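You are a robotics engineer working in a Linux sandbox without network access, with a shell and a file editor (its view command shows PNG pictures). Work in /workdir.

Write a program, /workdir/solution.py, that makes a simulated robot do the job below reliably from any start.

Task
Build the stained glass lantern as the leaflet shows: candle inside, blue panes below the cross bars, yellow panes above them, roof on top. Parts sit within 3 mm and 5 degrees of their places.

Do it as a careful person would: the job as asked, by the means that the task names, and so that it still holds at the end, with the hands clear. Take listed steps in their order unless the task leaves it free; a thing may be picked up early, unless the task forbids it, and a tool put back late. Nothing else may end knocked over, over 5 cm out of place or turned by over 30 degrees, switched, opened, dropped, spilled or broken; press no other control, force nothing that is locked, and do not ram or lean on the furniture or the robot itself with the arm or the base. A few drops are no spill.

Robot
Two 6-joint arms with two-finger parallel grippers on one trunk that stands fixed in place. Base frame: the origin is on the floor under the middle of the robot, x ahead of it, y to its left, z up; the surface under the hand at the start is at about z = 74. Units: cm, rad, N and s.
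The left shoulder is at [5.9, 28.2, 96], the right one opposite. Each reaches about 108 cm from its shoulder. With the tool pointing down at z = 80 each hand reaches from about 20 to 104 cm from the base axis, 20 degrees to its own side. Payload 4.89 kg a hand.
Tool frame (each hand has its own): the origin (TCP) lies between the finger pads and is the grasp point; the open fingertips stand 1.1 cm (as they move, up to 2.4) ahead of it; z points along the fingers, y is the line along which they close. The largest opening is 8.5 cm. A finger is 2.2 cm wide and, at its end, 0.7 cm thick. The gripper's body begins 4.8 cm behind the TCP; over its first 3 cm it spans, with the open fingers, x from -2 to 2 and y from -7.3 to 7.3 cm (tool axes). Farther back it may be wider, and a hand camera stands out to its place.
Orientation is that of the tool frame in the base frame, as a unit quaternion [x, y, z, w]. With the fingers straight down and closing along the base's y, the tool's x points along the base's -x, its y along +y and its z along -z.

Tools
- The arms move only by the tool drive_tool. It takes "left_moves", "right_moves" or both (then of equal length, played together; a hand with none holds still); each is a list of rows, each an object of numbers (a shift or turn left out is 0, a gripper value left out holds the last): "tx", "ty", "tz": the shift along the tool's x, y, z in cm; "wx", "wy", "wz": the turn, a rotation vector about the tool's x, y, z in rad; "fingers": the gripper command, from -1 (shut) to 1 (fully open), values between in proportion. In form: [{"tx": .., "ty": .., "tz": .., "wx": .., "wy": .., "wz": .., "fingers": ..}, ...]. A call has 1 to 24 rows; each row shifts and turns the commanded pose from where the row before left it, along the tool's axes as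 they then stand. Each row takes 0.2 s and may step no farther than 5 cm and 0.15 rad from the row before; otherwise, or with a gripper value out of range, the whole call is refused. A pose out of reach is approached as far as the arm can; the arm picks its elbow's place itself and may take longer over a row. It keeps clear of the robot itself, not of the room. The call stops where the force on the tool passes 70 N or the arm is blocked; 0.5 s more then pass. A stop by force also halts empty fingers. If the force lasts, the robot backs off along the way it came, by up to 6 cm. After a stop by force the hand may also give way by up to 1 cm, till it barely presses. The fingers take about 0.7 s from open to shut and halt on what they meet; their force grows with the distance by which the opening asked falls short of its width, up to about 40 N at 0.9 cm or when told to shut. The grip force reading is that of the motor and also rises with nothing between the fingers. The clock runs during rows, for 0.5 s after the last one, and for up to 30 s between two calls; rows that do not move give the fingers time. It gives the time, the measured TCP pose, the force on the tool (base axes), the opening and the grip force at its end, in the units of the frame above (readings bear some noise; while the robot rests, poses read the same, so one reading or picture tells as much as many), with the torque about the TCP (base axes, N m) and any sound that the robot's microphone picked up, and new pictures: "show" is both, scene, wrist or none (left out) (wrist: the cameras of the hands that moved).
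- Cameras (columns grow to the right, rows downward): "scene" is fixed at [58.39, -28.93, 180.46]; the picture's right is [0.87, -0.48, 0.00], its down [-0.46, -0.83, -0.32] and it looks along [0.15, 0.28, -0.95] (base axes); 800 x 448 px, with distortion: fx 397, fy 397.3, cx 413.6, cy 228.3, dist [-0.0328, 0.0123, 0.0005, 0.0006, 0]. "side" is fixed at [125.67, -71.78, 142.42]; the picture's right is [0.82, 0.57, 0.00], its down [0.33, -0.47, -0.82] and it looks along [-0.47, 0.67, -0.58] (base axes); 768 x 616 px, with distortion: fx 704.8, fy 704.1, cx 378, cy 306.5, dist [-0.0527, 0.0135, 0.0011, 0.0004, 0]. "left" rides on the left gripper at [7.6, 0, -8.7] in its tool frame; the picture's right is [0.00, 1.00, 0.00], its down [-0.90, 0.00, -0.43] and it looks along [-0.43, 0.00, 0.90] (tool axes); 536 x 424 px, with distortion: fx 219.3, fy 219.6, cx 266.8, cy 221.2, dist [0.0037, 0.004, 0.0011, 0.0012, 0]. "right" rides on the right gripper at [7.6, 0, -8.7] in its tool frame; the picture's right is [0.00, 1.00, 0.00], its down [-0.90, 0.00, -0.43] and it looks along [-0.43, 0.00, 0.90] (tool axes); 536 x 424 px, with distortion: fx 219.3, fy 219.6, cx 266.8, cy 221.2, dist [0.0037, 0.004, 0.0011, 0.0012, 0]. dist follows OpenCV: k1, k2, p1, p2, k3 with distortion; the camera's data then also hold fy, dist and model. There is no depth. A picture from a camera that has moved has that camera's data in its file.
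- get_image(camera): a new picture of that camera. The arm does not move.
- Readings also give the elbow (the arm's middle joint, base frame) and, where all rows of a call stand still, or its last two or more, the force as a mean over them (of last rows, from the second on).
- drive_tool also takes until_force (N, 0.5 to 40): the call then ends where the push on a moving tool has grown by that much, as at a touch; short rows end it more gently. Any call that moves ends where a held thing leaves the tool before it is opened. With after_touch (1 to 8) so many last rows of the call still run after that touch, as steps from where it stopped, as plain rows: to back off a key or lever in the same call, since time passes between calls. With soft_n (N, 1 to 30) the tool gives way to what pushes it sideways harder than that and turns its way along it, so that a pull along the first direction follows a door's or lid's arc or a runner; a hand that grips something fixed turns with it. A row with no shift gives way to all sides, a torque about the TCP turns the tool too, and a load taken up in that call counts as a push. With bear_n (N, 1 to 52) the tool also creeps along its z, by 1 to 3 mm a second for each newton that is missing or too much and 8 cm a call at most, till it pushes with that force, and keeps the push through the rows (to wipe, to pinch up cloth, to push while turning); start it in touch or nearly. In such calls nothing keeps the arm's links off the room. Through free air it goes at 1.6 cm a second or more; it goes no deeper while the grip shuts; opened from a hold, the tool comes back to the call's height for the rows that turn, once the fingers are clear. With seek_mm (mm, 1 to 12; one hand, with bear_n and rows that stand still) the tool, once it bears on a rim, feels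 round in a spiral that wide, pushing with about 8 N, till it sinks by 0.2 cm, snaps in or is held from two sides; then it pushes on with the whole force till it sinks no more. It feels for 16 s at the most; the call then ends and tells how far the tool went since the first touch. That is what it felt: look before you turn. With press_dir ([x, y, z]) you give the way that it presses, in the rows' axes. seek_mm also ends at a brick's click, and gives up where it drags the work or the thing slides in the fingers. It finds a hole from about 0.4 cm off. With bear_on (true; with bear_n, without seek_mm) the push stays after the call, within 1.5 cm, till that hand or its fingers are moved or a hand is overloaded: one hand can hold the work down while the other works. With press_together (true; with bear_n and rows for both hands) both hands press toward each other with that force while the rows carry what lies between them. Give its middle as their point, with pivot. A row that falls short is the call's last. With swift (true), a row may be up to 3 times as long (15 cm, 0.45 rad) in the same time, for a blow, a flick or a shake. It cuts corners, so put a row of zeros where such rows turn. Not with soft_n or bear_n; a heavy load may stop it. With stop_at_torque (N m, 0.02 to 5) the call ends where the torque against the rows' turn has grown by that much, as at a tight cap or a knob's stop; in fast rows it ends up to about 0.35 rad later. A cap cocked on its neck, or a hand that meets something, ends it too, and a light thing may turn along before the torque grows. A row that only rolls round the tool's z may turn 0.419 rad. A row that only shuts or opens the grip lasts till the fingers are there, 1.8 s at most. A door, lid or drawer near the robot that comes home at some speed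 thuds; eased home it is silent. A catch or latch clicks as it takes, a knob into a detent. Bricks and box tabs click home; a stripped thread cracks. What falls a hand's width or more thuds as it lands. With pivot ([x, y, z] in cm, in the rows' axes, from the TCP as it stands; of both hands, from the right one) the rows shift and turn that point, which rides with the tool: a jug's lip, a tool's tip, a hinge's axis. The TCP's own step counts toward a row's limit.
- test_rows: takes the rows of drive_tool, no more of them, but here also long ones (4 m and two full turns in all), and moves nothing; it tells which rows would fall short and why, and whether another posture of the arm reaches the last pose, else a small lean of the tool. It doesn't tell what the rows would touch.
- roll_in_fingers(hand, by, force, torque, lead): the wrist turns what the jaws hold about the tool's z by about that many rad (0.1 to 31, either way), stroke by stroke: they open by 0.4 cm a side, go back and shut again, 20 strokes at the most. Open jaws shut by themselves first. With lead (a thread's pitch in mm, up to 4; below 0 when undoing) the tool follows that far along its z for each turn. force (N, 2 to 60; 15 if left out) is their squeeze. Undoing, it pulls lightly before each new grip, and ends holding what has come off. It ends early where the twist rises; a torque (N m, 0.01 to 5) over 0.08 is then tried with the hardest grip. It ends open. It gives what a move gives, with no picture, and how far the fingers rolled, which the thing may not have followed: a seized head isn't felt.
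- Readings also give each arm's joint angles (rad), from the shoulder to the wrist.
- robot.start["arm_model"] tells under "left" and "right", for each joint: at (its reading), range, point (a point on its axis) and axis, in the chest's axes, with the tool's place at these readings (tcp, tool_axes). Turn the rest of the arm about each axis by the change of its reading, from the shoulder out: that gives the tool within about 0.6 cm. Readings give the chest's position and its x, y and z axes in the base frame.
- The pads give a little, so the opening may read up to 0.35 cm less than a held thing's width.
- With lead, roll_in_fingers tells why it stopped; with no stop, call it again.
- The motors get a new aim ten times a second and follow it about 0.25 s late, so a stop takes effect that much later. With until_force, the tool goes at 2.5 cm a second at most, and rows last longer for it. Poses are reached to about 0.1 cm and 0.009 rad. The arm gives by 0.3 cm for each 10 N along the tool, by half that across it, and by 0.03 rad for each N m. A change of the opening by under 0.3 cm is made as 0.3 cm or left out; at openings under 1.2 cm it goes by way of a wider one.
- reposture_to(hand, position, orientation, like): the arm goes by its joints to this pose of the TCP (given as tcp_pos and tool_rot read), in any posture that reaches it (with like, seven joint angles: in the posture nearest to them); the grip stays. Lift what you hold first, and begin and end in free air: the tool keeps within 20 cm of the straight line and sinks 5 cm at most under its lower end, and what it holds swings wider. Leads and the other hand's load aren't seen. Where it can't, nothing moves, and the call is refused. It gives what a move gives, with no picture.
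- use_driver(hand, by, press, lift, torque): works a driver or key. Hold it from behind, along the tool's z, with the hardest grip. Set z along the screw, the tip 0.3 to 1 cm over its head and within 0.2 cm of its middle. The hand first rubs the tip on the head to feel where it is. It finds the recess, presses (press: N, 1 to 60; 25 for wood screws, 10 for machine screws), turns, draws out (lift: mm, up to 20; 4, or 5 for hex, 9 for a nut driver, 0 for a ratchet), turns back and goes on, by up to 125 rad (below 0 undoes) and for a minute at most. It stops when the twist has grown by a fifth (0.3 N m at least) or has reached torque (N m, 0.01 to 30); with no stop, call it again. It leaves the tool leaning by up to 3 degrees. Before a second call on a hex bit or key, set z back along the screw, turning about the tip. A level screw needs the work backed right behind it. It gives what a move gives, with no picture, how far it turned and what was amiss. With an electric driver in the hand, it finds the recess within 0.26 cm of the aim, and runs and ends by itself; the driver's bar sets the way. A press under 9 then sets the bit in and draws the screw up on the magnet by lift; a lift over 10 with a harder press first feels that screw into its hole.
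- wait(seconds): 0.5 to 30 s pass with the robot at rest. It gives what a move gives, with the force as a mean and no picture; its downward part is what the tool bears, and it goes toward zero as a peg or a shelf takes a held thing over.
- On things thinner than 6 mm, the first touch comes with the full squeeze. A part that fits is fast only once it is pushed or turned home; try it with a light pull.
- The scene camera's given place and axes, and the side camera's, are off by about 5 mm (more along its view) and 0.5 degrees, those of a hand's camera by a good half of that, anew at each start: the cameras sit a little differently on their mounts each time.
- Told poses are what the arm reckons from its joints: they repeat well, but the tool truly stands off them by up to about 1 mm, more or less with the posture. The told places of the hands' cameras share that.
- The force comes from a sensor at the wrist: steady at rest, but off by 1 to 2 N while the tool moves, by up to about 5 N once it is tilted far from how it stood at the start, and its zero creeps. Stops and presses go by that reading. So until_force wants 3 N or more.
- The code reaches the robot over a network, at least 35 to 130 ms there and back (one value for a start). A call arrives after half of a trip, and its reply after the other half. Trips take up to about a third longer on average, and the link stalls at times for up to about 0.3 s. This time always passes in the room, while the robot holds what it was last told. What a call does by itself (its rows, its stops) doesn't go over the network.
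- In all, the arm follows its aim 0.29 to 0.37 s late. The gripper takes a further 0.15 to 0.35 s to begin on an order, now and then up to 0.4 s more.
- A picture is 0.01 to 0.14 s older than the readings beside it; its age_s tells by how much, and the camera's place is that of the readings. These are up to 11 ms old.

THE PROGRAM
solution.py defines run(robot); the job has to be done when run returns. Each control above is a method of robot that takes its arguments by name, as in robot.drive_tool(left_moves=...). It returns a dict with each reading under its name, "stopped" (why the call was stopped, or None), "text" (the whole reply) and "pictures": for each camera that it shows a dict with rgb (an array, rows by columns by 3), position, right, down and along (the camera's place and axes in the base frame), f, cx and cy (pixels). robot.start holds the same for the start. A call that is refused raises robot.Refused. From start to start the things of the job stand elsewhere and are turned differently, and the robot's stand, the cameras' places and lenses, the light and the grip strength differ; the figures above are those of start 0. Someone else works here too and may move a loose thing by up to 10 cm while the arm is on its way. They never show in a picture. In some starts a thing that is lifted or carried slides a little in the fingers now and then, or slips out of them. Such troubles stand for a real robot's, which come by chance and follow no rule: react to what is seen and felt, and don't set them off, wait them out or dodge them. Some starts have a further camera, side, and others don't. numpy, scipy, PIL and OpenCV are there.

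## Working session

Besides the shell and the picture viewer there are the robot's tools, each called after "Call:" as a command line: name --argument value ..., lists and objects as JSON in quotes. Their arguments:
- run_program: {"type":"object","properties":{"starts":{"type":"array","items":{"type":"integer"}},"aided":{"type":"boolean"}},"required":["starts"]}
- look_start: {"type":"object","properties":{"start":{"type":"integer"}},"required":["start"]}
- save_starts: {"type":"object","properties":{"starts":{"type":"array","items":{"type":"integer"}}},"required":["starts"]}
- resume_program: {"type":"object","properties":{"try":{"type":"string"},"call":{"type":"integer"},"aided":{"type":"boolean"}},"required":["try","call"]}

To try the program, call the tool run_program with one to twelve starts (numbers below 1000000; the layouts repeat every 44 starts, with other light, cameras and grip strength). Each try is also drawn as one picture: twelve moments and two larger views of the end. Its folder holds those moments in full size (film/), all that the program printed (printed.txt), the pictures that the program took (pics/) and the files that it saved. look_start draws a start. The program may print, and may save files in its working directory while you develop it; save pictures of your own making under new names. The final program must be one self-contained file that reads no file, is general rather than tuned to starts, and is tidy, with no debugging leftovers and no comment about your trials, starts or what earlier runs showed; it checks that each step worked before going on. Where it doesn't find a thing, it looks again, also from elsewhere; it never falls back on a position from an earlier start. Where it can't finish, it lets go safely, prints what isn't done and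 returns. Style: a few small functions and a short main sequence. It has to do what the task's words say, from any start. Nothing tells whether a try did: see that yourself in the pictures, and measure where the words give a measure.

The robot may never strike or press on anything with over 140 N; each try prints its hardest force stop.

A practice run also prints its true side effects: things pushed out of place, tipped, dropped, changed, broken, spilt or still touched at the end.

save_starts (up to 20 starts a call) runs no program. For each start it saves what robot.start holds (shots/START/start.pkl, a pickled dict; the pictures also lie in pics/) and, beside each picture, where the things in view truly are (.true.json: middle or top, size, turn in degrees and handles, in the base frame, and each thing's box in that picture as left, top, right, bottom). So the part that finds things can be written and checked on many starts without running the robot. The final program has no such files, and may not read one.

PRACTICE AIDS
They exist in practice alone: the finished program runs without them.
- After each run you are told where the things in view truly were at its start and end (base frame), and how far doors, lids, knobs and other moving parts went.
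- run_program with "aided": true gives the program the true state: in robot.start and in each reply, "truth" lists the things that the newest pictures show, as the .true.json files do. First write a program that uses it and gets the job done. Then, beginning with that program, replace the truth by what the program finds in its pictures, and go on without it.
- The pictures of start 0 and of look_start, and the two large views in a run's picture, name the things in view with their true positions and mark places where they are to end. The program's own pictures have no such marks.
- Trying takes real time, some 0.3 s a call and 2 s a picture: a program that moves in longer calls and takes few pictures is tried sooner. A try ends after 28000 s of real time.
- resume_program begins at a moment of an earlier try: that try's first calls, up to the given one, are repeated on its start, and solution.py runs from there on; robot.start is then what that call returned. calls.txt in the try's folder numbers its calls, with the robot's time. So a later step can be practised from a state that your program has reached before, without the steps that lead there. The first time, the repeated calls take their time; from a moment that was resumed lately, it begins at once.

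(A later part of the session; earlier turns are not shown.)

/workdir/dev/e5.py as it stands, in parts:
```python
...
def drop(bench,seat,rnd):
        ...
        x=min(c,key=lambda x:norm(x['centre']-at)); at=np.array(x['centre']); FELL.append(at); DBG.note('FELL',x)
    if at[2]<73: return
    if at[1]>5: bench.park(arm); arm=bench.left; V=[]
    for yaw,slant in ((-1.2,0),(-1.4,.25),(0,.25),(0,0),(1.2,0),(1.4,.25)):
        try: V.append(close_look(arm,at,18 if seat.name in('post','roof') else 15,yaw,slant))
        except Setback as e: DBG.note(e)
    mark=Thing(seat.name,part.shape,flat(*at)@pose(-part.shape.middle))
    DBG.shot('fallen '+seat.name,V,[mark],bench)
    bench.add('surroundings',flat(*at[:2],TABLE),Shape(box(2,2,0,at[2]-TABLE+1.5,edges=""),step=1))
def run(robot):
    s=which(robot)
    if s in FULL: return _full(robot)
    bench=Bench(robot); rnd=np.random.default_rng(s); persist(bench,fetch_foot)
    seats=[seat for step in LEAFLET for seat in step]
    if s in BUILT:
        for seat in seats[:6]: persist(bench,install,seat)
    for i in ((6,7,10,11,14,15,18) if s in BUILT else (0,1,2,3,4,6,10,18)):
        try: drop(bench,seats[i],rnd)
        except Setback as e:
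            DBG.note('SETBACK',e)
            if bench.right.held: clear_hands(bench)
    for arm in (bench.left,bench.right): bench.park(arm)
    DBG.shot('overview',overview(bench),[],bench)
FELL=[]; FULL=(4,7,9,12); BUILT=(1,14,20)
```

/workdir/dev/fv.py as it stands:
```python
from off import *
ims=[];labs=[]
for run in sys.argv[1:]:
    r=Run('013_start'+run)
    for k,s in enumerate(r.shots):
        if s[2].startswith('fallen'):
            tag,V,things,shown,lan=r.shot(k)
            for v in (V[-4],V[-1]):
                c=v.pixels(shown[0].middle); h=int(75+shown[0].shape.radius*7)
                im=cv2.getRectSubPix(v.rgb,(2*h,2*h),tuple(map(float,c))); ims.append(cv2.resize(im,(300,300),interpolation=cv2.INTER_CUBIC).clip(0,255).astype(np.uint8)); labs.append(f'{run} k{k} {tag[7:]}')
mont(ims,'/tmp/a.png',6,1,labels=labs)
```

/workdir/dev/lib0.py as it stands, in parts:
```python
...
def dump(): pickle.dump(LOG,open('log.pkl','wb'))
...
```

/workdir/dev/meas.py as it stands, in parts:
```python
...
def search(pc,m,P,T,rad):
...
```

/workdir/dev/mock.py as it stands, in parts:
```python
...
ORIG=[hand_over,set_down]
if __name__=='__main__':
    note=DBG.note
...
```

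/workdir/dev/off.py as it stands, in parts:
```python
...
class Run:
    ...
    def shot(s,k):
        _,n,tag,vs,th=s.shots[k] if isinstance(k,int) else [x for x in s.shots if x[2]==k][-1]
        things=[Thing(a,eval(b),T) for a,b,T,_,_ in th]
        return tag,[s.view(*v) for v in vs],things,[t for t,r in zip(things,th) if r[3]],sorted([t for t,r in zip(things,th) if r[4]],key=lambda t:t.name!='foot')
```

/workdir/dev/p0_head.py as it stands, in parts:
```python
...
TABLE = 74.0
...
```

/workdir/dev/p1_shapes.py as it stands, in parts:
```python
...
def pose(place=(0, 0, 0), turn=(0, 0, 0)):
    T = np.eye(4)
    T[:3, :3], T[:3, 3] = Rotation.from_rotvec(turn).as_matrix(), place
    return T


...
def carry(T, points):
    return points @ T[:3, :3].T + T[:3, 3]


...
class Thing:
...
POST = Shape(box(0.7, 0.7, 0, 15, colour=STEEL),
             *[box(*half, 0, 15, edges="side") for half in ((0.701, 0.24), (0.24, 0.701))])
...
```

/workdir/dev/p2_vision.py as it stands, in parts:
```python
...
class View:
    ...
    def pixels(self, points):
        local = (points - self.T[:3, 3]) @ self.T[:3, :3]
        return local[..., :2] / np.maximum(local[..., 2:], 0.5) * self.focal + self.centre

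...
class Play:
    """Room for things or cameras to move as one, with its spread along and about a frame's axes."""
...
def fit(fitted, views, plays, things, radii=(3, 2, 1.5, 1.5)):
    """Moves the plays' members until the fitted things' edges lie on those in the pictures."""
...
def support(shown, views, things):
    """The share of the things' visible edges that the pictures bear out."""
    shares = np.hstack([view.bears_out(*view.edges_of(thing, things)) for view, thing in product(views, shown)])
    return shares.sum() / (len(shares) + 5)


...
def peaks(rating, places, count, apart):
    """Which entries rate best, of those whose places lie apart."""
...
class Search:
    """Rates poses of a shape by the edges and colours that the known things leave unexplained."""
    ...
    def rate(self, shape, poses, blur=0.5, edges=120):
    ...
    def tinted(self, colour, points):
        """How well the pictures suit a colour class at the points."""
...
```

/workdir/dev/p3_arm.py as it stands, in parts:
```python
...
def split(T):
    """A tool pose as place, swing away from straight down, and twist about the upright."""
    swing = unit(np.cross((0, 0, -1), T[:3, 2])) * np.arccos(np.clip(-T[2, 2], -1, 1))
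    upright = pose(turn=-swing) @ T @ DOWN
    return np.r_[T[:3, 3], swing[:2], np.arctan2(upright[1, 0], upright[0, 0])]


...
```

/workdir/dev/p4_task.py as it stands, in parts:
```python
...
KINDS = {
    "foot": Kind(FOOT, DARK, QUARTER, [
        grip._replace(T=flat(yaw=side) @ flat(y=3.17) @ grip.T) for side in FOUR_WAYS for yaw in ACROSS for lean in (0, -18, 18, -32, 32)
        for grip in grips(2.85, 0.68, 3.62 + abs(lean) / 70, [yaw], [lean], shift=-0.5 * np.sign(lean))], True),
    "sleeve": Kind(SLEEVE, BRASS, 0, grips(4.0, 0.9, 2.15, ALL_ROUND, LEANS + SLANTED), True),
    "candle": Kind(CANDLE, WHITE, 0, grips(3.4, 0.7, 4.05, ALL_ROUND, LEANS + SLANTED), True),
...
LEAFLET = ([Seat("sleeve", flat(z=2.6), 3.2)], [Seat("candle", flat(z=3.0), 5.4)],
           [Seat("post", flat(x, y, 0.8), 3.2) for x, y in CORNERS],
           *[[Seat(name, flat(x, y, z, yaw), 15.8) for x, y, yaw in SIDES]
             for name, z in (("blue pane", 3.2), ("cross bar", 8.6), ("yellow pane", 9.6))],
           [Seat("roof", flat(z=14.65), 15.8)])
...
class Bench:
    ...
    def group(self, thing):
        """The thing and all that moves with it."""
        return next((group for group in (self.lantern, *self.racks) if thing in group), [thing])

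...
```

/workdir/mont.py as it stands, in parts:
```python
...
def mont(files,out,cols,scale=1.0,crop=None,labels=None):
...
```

View /tmp/a.png

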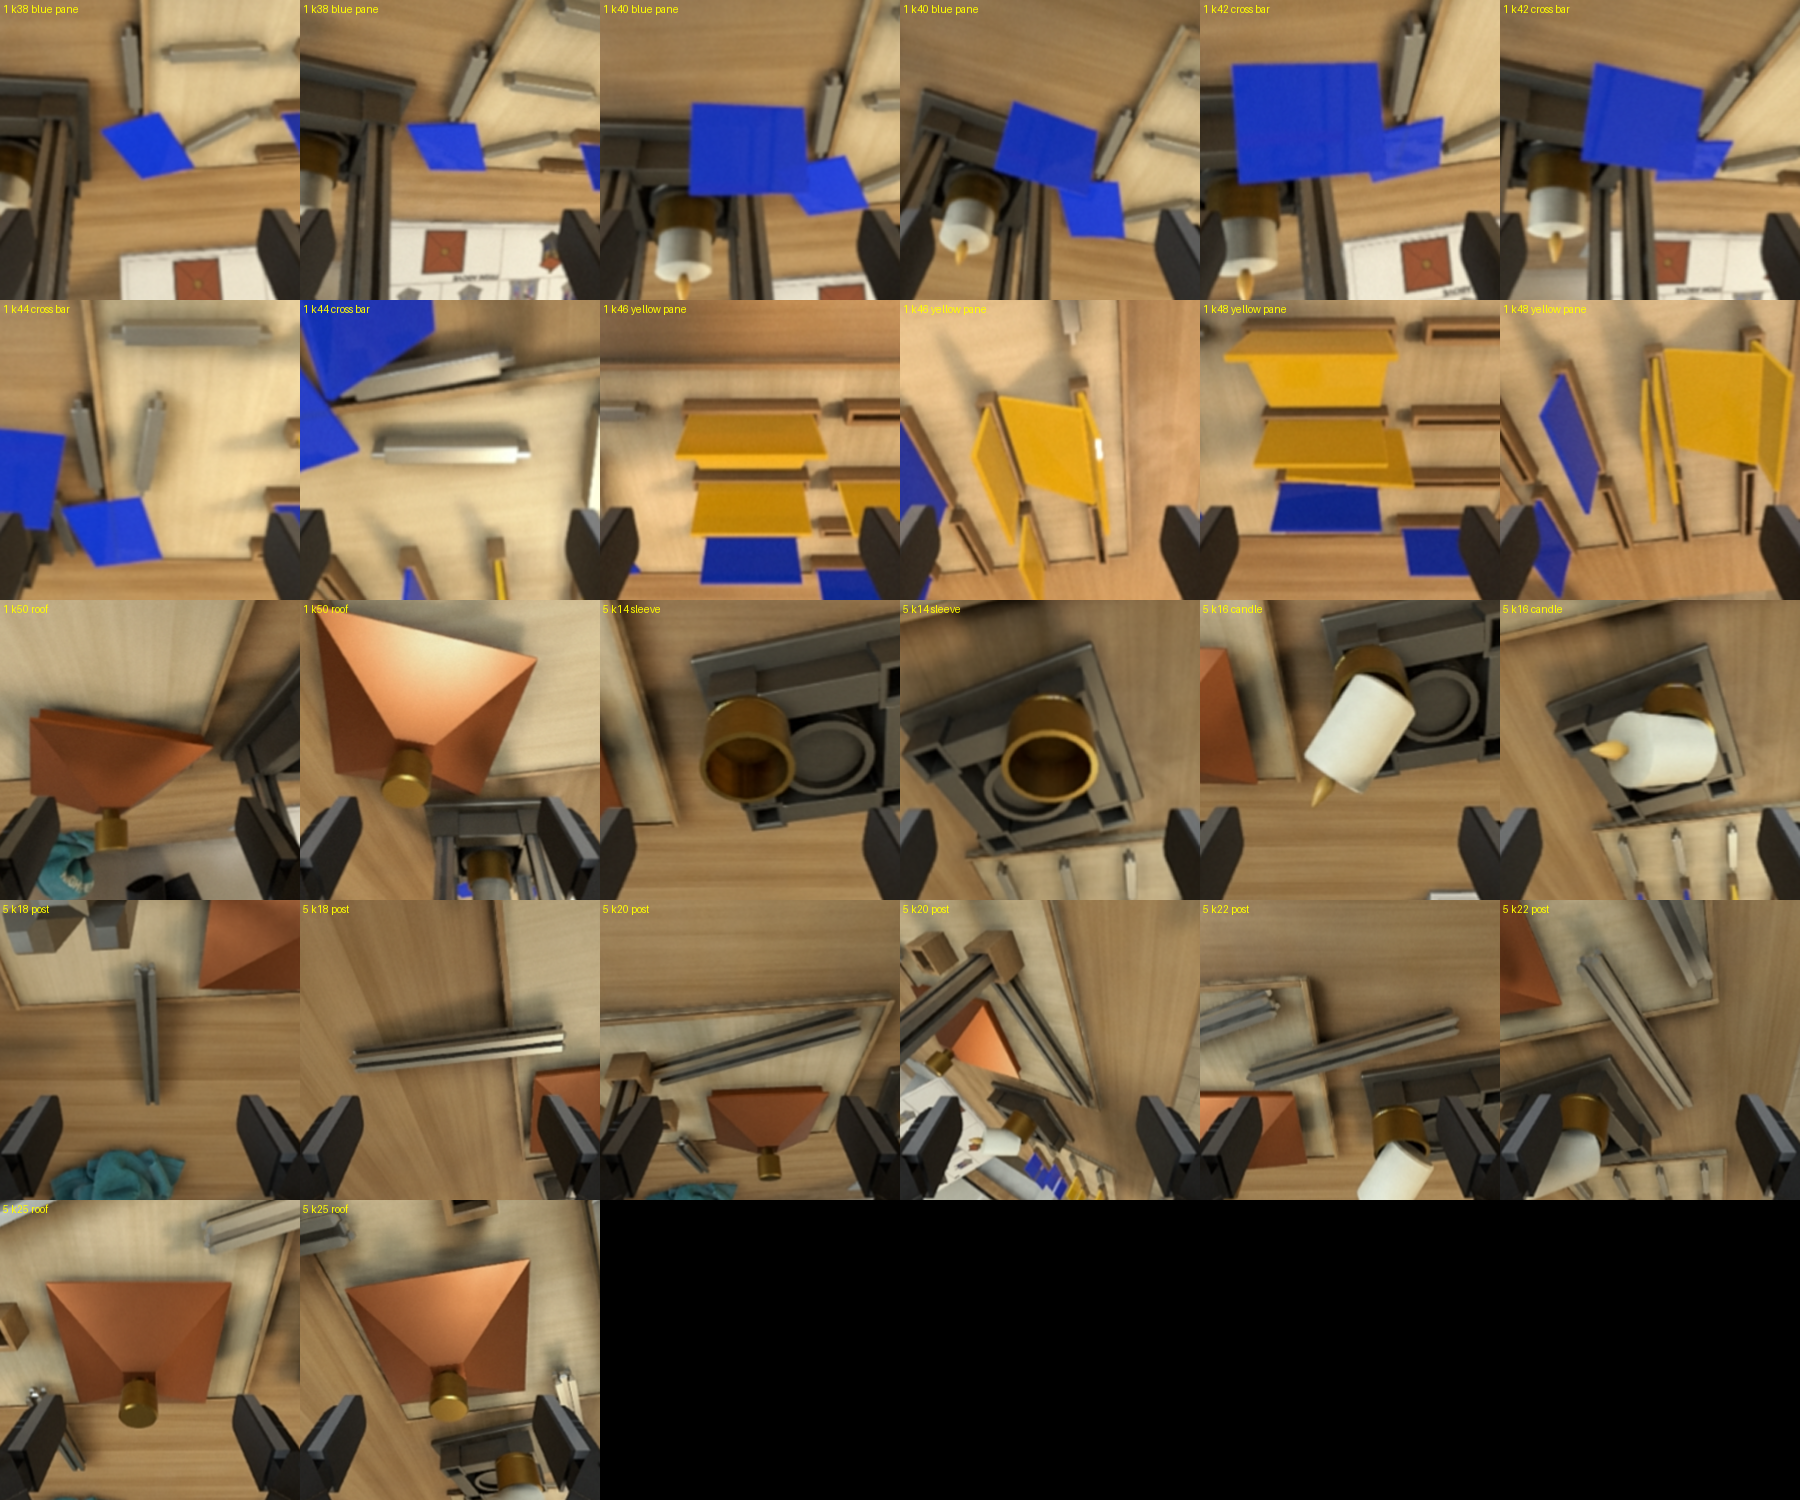

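```bash
cd /workdir/dev; python fv.py 8 23; cd ../runs; grep -H "slipped" */out.txt | cut -c1-140 | head; grep -H "  measure" 01[23]*/out.txt | python -c "
import sys,re
for l in sys.stdin:
    m=re.search(r's (\d\.\d+) \[([^\]]*)\] \[([^\]]*)\]',l)
    v=[float(x) for x in m.group(2).split()]; t=float(m.group(3))
    if max(map(abs,v))>.3 or abs(t)>.05: print(l[:130].strip())
" | head -40
```

```text
010_start3/out.txt:107 173s c17 SETBACK the post slipped out of the right hand
012_start17/out.txt:110 203s c32 SETBACK the post slipped out of the right hand
012_start26/out.txt:58 112s c29 SETBACK the sleeve slipped out of the right hand
012_start0/out.txt:323 608s c61   measure blue pane s 0.43 [ 0.486  0.019 -0.103] [0.] [ERR [-0.007 -0.513 -0.038]] [ERR [-0.037 -
012_start0/out.txt:559 1039s c93   measure yellow pane s 0.34 [0.441 0.017 0.084] [-0.026] [ERR [-0.002 -0.46  -0.009]] [ERR [-0.0
012_start15/out.txt:430 828s c63   measure blue pane s 0.54 [ 0.286  0.014 -0.329] [-0.032] [ERR [0.04  0.134 0.231]] [ERR [0.028
012_start3/out.txt:149 275s c38   measure post s 0.50 [-0.421  0.02  -0.485] [-0.004] [ERR [0.579 0.199 0.474]] [ERR [ 0.095  0.13
012_start3/out.txt:428 728s c59   measure blue pane s 0.36 [ 0.353  0.022 -0.16 ] [-0.076] [ERR [-0.     0.226  0.266]] [ERR [ 0.0
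012_start3/out.txt:469 819s c65   measure blue pane s 0.42 [0.052 0.013 0.527] [-0.066] [ERR [-0.042  0.14  -0.075]] [ERR [ 0.041
013_start12/out.txt:591 1385s c228   measure yellow pane s 0.42 [ 0.47 -0.02  1.19] [0.006] [ERR [-0.167 -0.111  0.168]] [ERR [-0.
013_start9/out.txt:474 1089s c219   measure cross bar s 0.29 [ 0.377 -0.006 -0.034] [0.032] [ERR [-0.132 -0.068 -0.025]] [ERR [-0.
```

View /tmp/a.png

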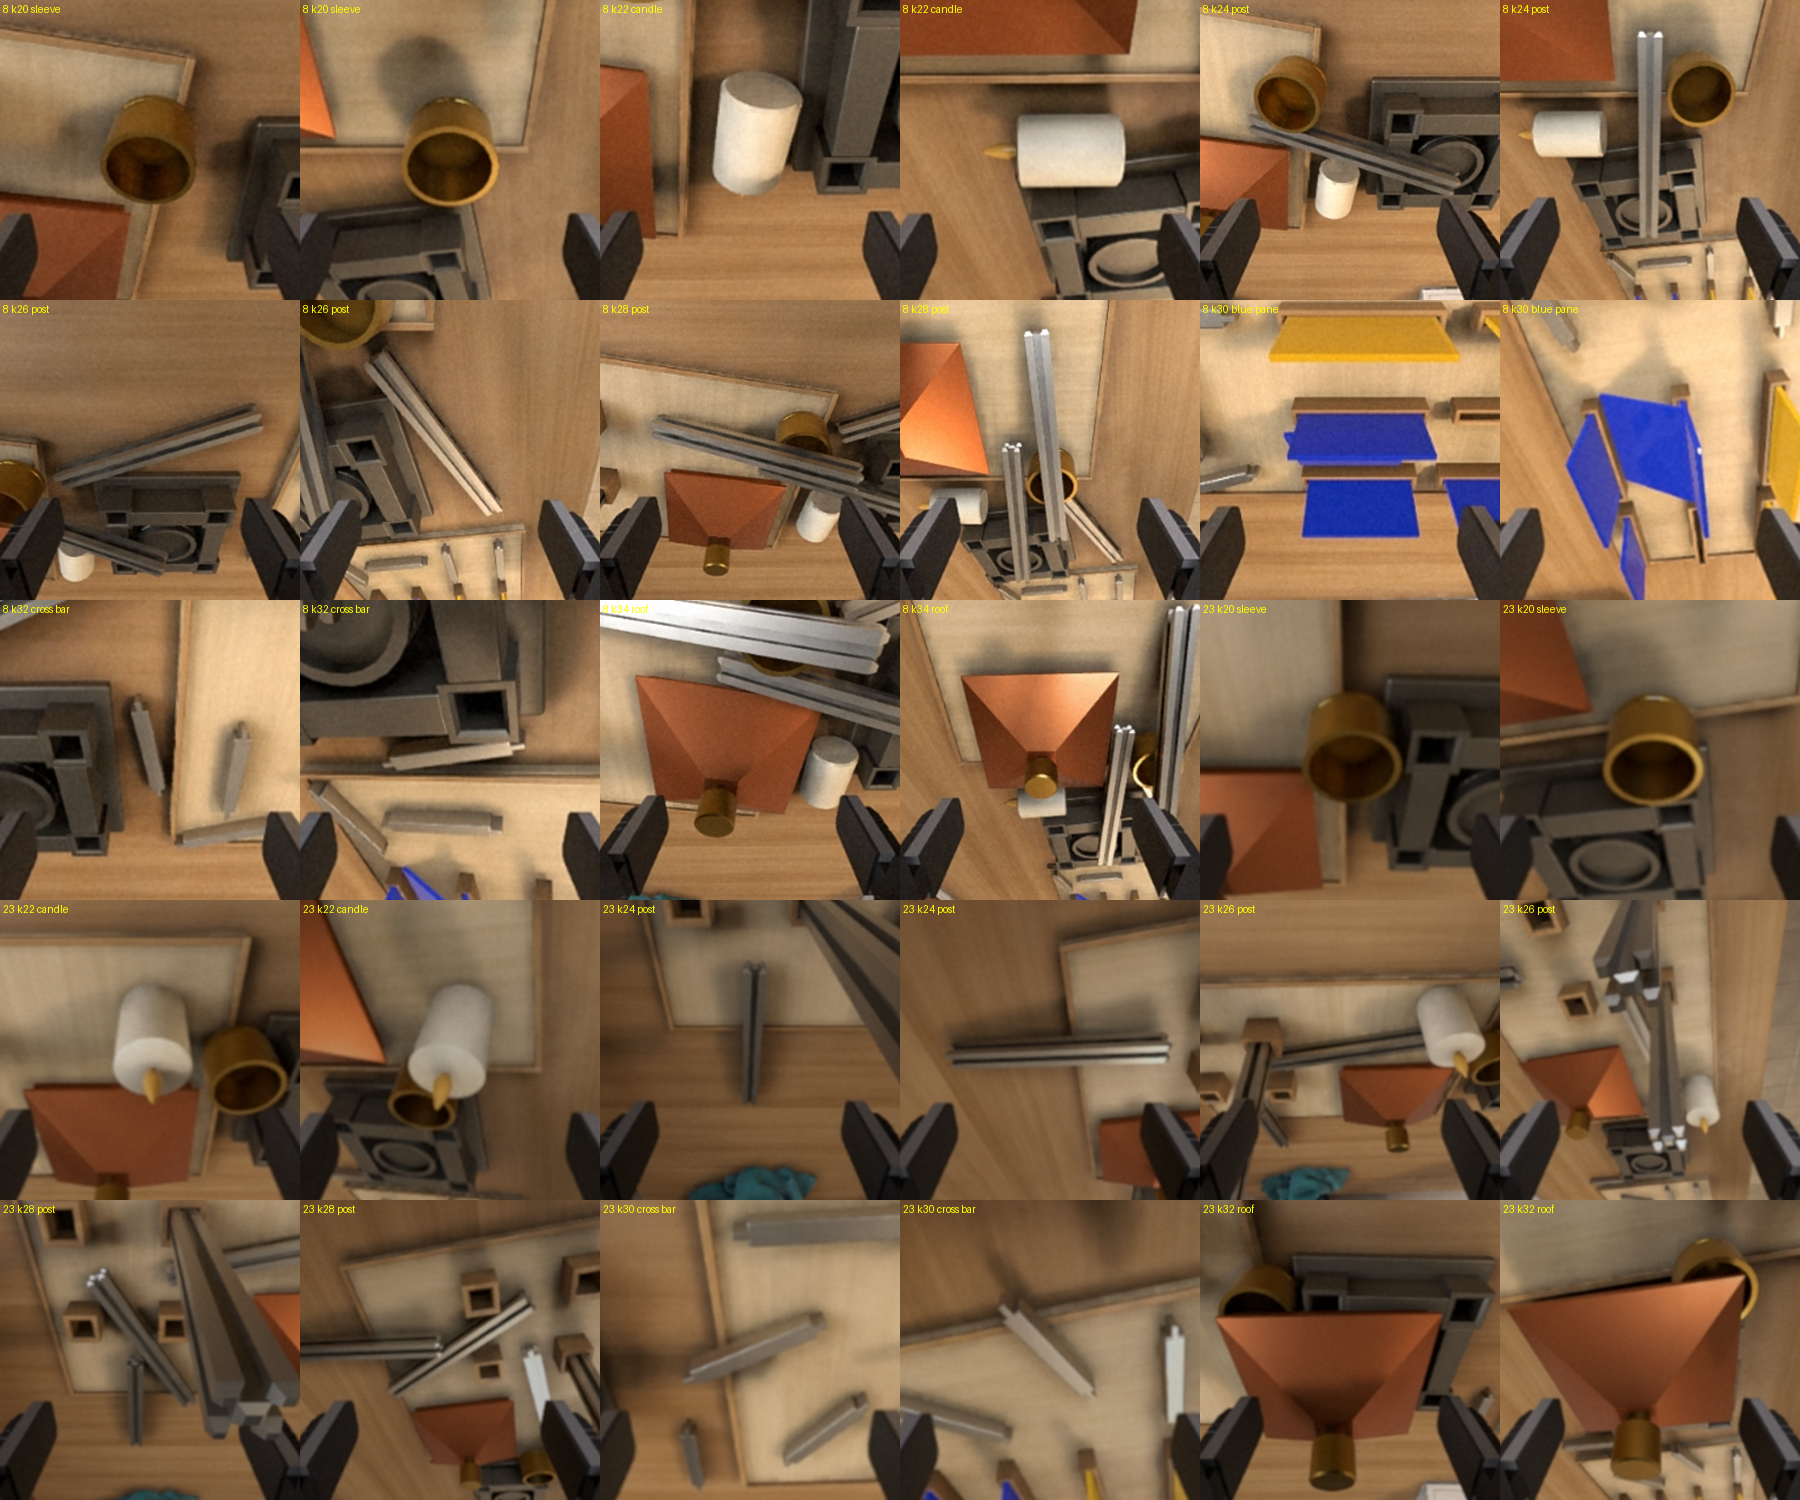

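```bash
cd /workdir/dev; cp -r /workdir/dev /tmp/dev_bak_0800; cat > z1.py <<'E'
from off import *
ims=[];labs=[]
for run,k,vi,h in (('8',24,-1,75),('5',18,-1,70),('8',26,-3,70),('23',24,-2,70),('8',22,-1,50),('5',16,-1,55),('8',20,-1,45),('1',50,-1,70),('1',44,-1,50)):
    r=Run('013_start'+run); tag,V,things,shown,lan=r.shot(k); v=V[vi]
    c=v.pixels(shown[0].middle); h=int(h*1.35)
    im=cv2.getRectSubPix(v.rgb,(2*h,2*h),tuple(map(float,c))); ims.append(cv2.resize(im,(560,560),interpolation=cv2.INTER_CUBIC).clip(0,255).astype(np.uint8)); labs.append(f'{run} k{k} {tag[7:]}')
mont(ims,'/tmp/a.png',3,1,labels=labs)
E
python z1.py
```

```text
(no output)
```

View /tmp/a.png

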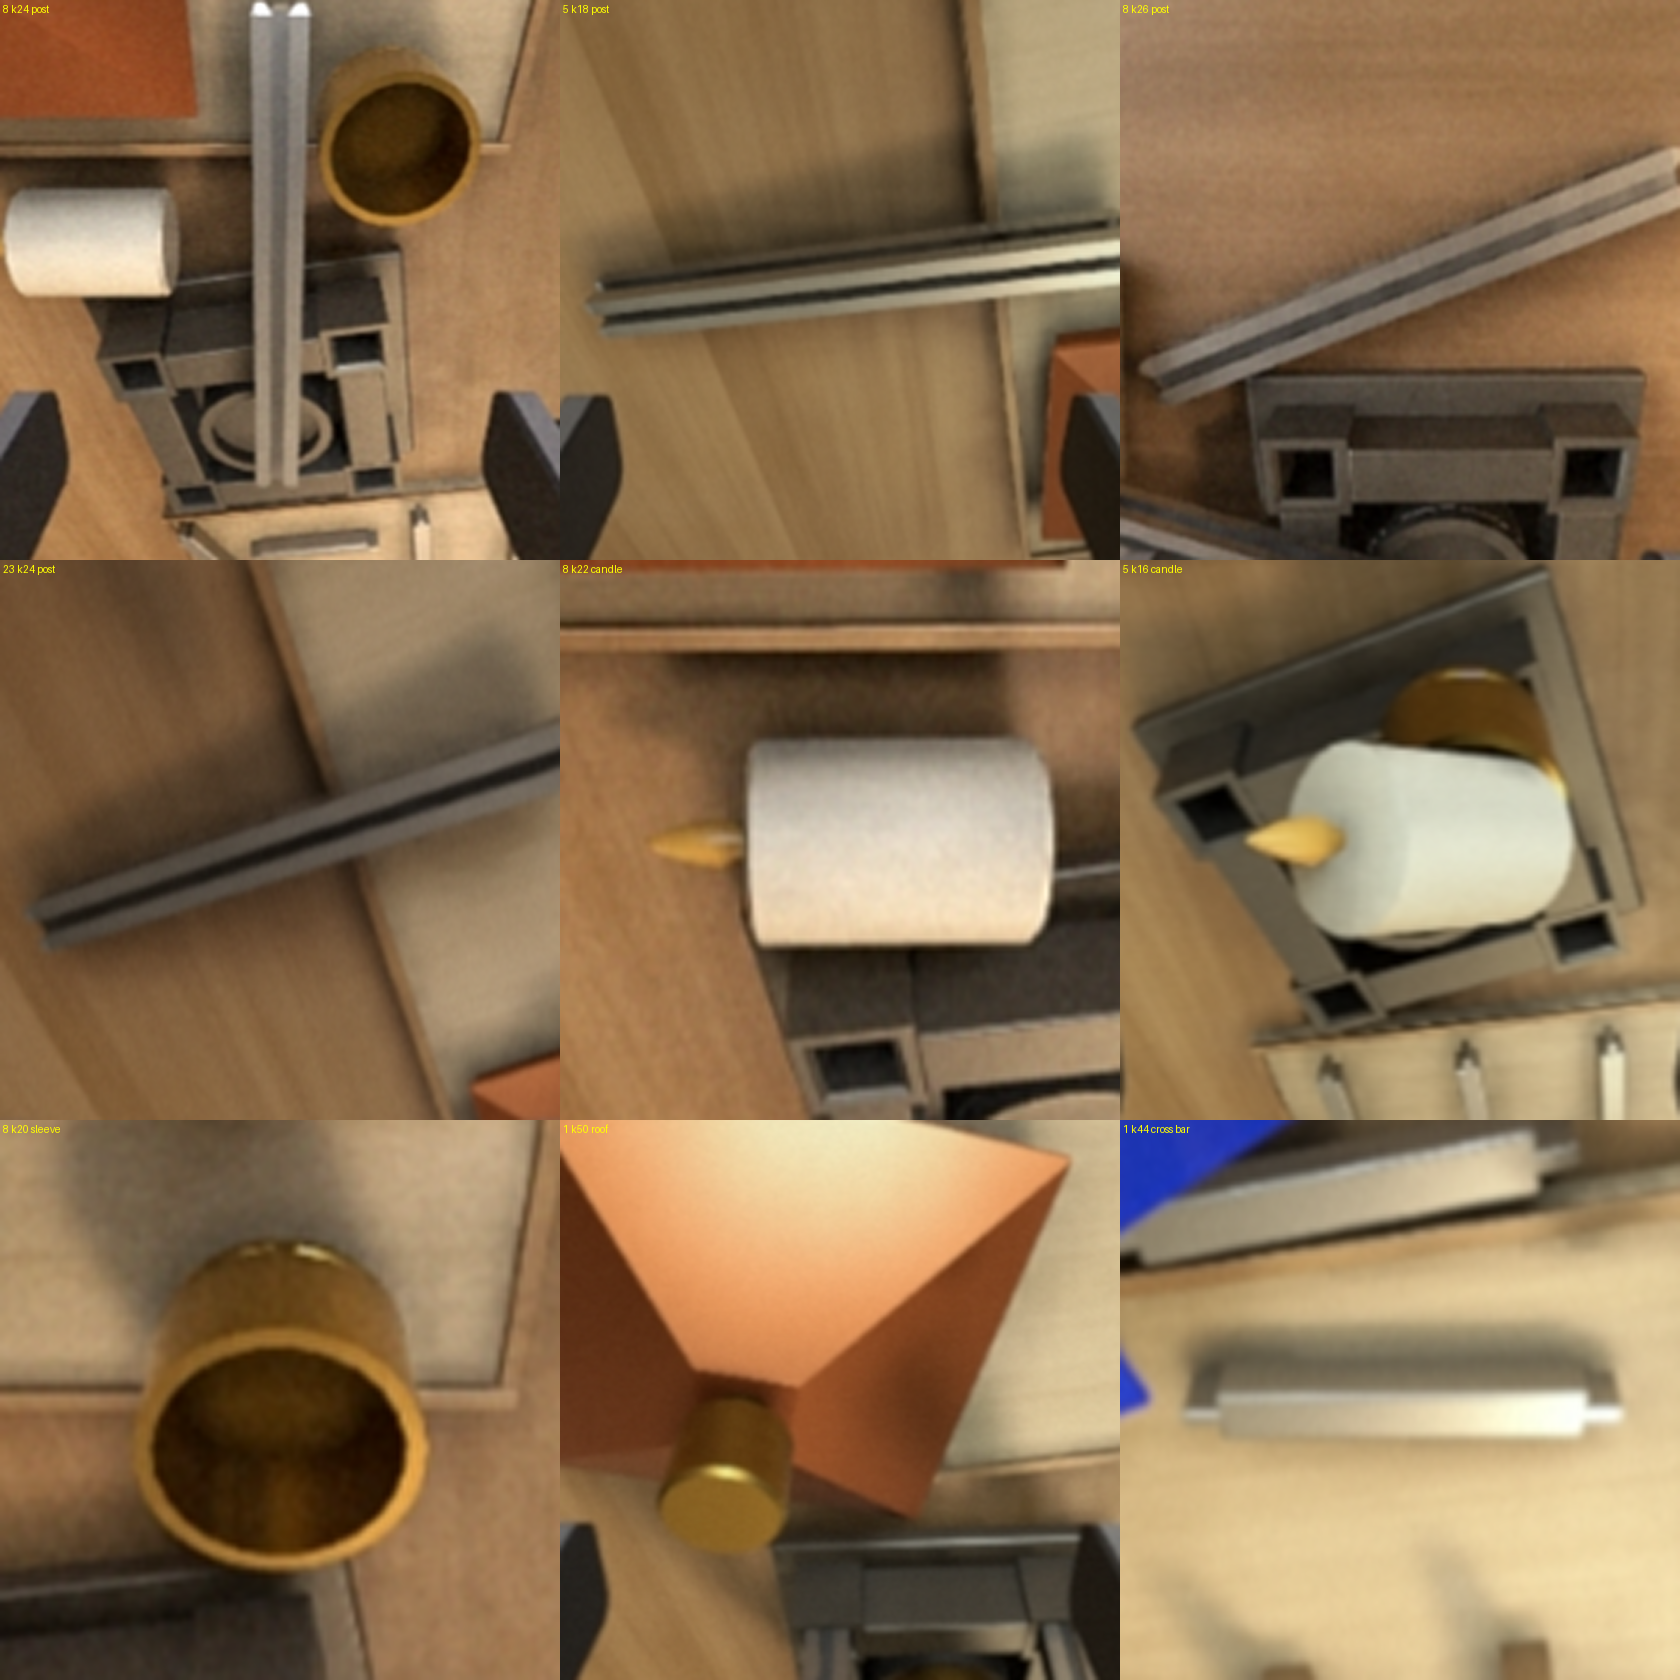

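```bash
cd /workdir/dev; cat > h0.py <<'E'
from off import *
def poses_of(places,R):
    P=np.tile(np.eye(4),(len(places),1,1)); P[:,:3,:3]=R.as_matrix(); P[:,:3,3]=places; return P
def shaken(shape,poses,spread,random):
    n=len(poses); size=np.sqrt(np.maximum(shape.half,1)); 
    arm=np.array([np.hypot(*np.delete(shape.half,k)) for k in range(3)])
    J=poses_of(random.normal(0,spread*np.sqrt(size),(n,3))+shape.middle,Rotation.from_rotvec(random.normal(0,spread/np.maximum(arm,2),(n,3))))
    return poses@J@pose(-shape.middle)
def hunt(search,shape,poses,sched=((240,.6,2.5),(160,.5,2.2),(100,.4,1.8),(60,.3,1.5),(40,.2,1.2),(30,.15,1),(30,.1,.8),(30,.07,.8)),kids=30):
    random=np.random.default_rng(0); rating=search.rate(shape,poses,2.5,60)
    for keep,spread,blur in sched:
        poses=poses[np.argsort(-rating)[:keep]]
        brood=shaken(shape,np.repeat(poses,kids,0),spread,random).reshape(-1,kids,4,4); brood[:,0]=poses
        r=search.rate(shape,brood.reshape(-1,4,4),blur,80).reshape(-1,kids)
        poses,rating=brood[np.arange(len(r)),r.argmax(1)],r.max(1)
    return rating,poses
def scatter(search,kind,points,n,random):
    shape=kind.shape
    w=search.tinted(kind.colour,points)**3
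    cube=Rotation.create_group('O'); h=np.array([np.ptp(r.apply(shape.points)[:,2]) for r in cube])
    R=Rotation.from_rotvec(random.normal(0,1,(n,3))*random.choice((.05,.25,.6),(n,1))*np.minimum(1,3/shape.radius))*cube[random.choice(24,n,p=h**-2/sum(h**-2))]
    R=Rotation.from_euler('z',random.uniform(0,6.3,(n,1)))*R
    P=poses_of(points[random.choice(len(points),n,p=w/w.sum())],R)@pose(-shape.middle)
    low=(P[:,2,:3]@np.vstack(shape.corners).T).min(1)+P[:,2,3]
    return P[(low>TABLE-.3)&(low<TABLE+3.5)&(random.uniform(size=n)<np.where(low<TABLE+1,1,.3))]
def load(run):
    r=Run(run); k=[i for i,s in enumerate(r.shots) if s[2] in('overview','survey')][-1]
    tag,V,things,shown,lan=r.shot(k)
    things=[t for t in things if not(t.name=='surroundings' and t.T[0,3]<100 and -55<t.T[1,3]<30 and t.shape.half[2]<7.9)]
    return r,V,things,V[-1].truth
if __name__=='__main__':
  for run in sys.argv[1:]:
    r,V,things,truth=load(run)
    trays=sorted([t for t in things if t.name=='tray'],key=lambda t:t.T[1,3]); right,left=(t.T[:2,3] for t in trays)
    pts=np.array(list(product(np.arange(min(left[0],right[0])-14,left[0]+22,.6),np.arange(right[1]-23,left[1]+23,.6),np.arange(TABLE+.3,TABLE+8,.6))))
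    S=Search(V,things)
    for name,kind in KINDS.items():
        lack=sum(seat.name==name for step in LEAFLET for seat in step)-sum(t.name==name for t in things)
        if lack<=0: continue
        t0=time.time(); P=scatter(S,kind,pts,400000,np.random.default_rng(0))[:int(os.environ.get('N',60000))]; t1=time.time()
        rating,Q=hunt(S,kind.shape,P); mid=Q[:,:3]@np.r_[kind.shape.middle,1]
        print(run,name,'lack',lack,len(P),'%.0f %.0fs'%(t1-t0,time.time()-t1))
        for i in dict.fromkeys(peaks(rating,mid,lack+2,1.5)):
            c=[x for x in truth if x['name'].split()[-1]==name.split()[-1]]; x=min(c,key=lambda x:norm(x['centre']-mid[i]),default=None)
            print('   %.2f'%rating[i],mid[i].round(1),'tilt %.0f'%np.degrees(np.arccos(Q[i][2,2])),x and ('err %.1f'%norm(x['centre']-mid[i]),x['tilt']))
E
(python h0.py 013_start1 013_start5 > /tmp/o1 2>&1 & python h0.py 013_start8 013_start23 > /tmp/o2 2>&1; wait); cat /tmp/o1 /tmp/o2
```

```text
013_start1 blue pane lack 2 60000 2 5s
   0.70 [83.6 -1.3 75.1] tilt 90 ('err 0.2', 90)
   0.69 [83.6 -1.3 75.2] tilt 92 ('err 0.2', 90)
013_start1 yellow pane lack 2 60000 1 3s
   0.61 [71.6 12.5 76.1] tilt 61 ('err 0.1', 58)
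   0.61 [71.3 12.6 76.2] tilt 59 ('err 0.3', 58)
013_start1 cross bar lack 2 60000 1 4s
   0.42 [75.7  1.1 75.2] tilt 85 ('err 0.2', 0)
   0.42 [75.4  1.3 75.2] tilt 91 ('err 0.3', 0)
013_start1 roof lack 1 60000 2 4s
   0.52 [ 84.4 -27.3  78. ] tilt 0 None
   0.52 [ 84.3 -27.3  78.1] tilt 1 None
013_start5 sleeve lack 1 60000 2 4s
   0.15 [ 83.6 -23.9  79.2] tilt 125 ('err 15.3', 0)
   0.15 [ 83.6 -24.   79.2] tilt 125 ('err 15.4', 0)
013_start5 candle lack 1 60000 2 4s
   0.24 [ 78.5 -10.2  80.7] tilt 161 ('err 1.6', 58)
   0.20 [ 75.1 -25.9  75.5] tilt 87 ('err 17.0', 58)
   0.20 [ 74.8 -24.5  76.4] tilt 56 ('err 15.6', 58)
013_start5 post lack 3 60000 1 5s
   0.46 [ 71.1 -25.4  75.8] tilt 90 ('err 0.7', 90)
   0.43 [ 70.9 -24.4  74.6] tilt 84 ('err 0.8', 90)
   0.43 [ 71.8 -26.4  73.7] tilt 91 ('err 2.3', 90)
   0.41 [ 72.2 -25.5  72.5] tilt 91 ('err 3.0', 90)
013_start5 roof lack 1 60000 1 4s
   0.56 [ 82.2 -24.   77.7] tilt 0 None
013_start8 sleeve lack 1 60000 2 3s
   0.18 [ 77.8 -36.1  76.2] tilt 85 ('err 2.1', 5)
   0.18 [ 80.  -36.6  74.2] tilt 57 ('err 2.0', 5)
   0.17 [ 79.7 -37.1  76.1] tilt 8 ('err 0.1', 5)
013_start8 candle lack 1 60000 2 4s
   0.36 [ 89.  -32.9  75.7] tilt 90 ('err 1.9', 90)
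   0.36 [ 90.8 -32.9  75.8] tilt 91 ('err 0.2', 90)
   0.36 [ 88.9 -33.   75.8] tilt 93 ('err 2.0', 90)
013_start8 post lack 3 60000 2 4s
   0.46 [ 77.2 -27.8  75.5] tilt 93 ('err 1.2', 90)
013_start8 blue pane lack 1 60000 2 4s
   0.41 [86.6 -3.2 76.4] tilt 56 ('err 0.4', 58)
   0.41 [86.9 -3.2 76.2] tilt 122 ('err 0.1', 58)
013_start8 cross bar lack 1 60000 2 4s
   0.45 [ 83.5 -33.3  77.2] tilt 55 ('err 15.6', 0)
   0.44 [ 83.4 -33.1  77.5] tilt 144 ('err 15.5', 0)
013_start8 roof lack 1 60000 2 3s
   0.48 [ 88.5 -40.5  77.9] tilt 3 None
013_start23 sleeve lack 1 60000 2 4s
   0.16 [ 86.3 -19.5  78.1] tilt 51 ('err 8.3', 1)
   0.14 [ 87.2 -19.3  76.8] tilt 63 ('err 9.0', 1)
013_start23 candle lack 1 60000 2 4s
   0.37 [ 73.4 -25.3  78. ] tilt 11 ('err 0.5', 0)
   0.31 [ 73.4 -25.3  76.1] tilt 175 ('err 1.8', 0)
   0.29 [106.4  -1.7  76.8] tilt 63 ('err 40.3', 0)
013_start23 post lack 3 60000 1 4s
   0.39 [ 85.9 -40.2  75.2] tilt 89 ('err 0.3', 89)
   0.35 [ 87.3 -39.8  74.4] tilt 86 ('err 1.9', 89)
   0.38 [ 86.  -40.3  74.9] tilt 91 ('err 0.6', 89)
013_start23 cross bar lack 1 60000 1 4s
   0.45 [ 94.9 -41.8  75.5] tilt 56 ('err 38.6', 0)
   0.44 [ 82.  -42.6  75.9] tilt 26 ('err 40.3', 0)
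   0.43 [ 78.6 -35.4  75.7] tilt 62 ('err 34.3', 0)
013_start23 roof lack 1 60000 2 4s
   0.40 [ 82.8 -16.1  80.7] tilt 4 None
```

```bash
cd /workdir/dev; cat > h1.py <<'E'
from h0 import *
import pickle
cases=[]
for run in ('1','5','8','23'):
    r=Run('013_start'+run); fell=[eval(l.split('FELL ')[1]) for l in open(r.d+'/out.txt') if 'FELL' in l]
    for k,s in enumerate(r.shots):
        if s[2]=='fallen post':
            tag,V,things,shown,lan=r.shot(k); m=shown[0].middle; x=min(fell,key=lambda x:norm(x['centre']-m))
            things=[t for t in things if t.name!='surroundings' and t is not shown[0]]
            S=Search(V,[t for t in things if t.name=='post'])
            pts=m+np.random.default_rng(0).normal(0,.8,(3000,3))
            P=scatter(S,KINDS['post'],pts,100000,np.random.default_rng(0))
            rating,Q=hunt(S,POST,P); t=Thing('post',POST,Q[rating.argmax()])
            fit([t],V,[Play([t],[.3,.3,.3,.1,.1,.2],t.T)],things)
            print(run,k,'%.2f %.2f'%(rating.max(),support([t],V,things)),t.middle-m,np.degrees(np.arccos(t.T[2,2])).round(),x['tilt'],x['yaw'],t.T[:3,2])
            cases.append((run,k,t.T))
pickle.dump(cases,open('/tmp/posts.pkl','wb'))
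E
python h1.py; cat > z2.py <<'E'
from off import *
ims=[];labs=[]
for run,k,T in pickle.load(open('/tmp/posts.pkl','rb'))[:6]:
    r=Run('013_start'+run); tag,V,things,shown,lan=r.shot(k)
    for z in (0,15):
        p=carry(T,np.array([0,0,z])); 
        for v in sorted(V,key=lambda v:norm(v.T[:3,3]-p))[:4]:
            im=cv2.getRectSubPix(v.rgb,(44,44),tuple(map(float,v.pixels(p)))); ims.append(cv2.resize(im*1.2,(200,200),interpolation=cv2.INTER_CUBIC).clip(0,255).astype(np.uint8)); labs.append(f'{run} k{k} z{z}')
mont(ims,'/tmp/a.png',8,1,labels=labs)
E
python z2.py
```

```text
5 18 0.40 0.60 [-0.074 -0.045 -0.044] 85.0 95 -87.0 [-0.996 -0.042  0.08 ]
5 20 0.40 0.44 [ 0.405  0.743 -0.656] 87.0 90 10.0 [ 0.328 -0.943  0.05 ]
5 22 0.42 0.60 [ 0.094  0.17  -0.082] 95.0 95 -164.0 [-0.268  0.959 -0.094]
8 24 0.38 0.60 [ 0.016  0.081 -0.03 ] 75.0 75 171.0 [0.168 0.95  0.263]
8 26 0.41 0.63 [ 0.095  0.007 -0.059] 90.0 90 -158.0 [-0.368  0.93   0.001]
8 28 0.38 0.55 [ 0.121  0.035 -0.082] 108.0 72 -101.0 [-0.07  -0.948 -0.309]
23 24 0.37 0.48 [0.061 0.126 0.047] 84.0 96 -92.0 [-0.994  0.026  0.105]
23 26 0.38 0.54 [-0.037  0.065 -0.07 ] 90.0 90 11.0 [-0.194  0.981 -0.003]
23 28 0.37 0.48 [-0.046  0.012  0.075] 89.0 89 -180.0 [0.858 0.513 0.015]
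```

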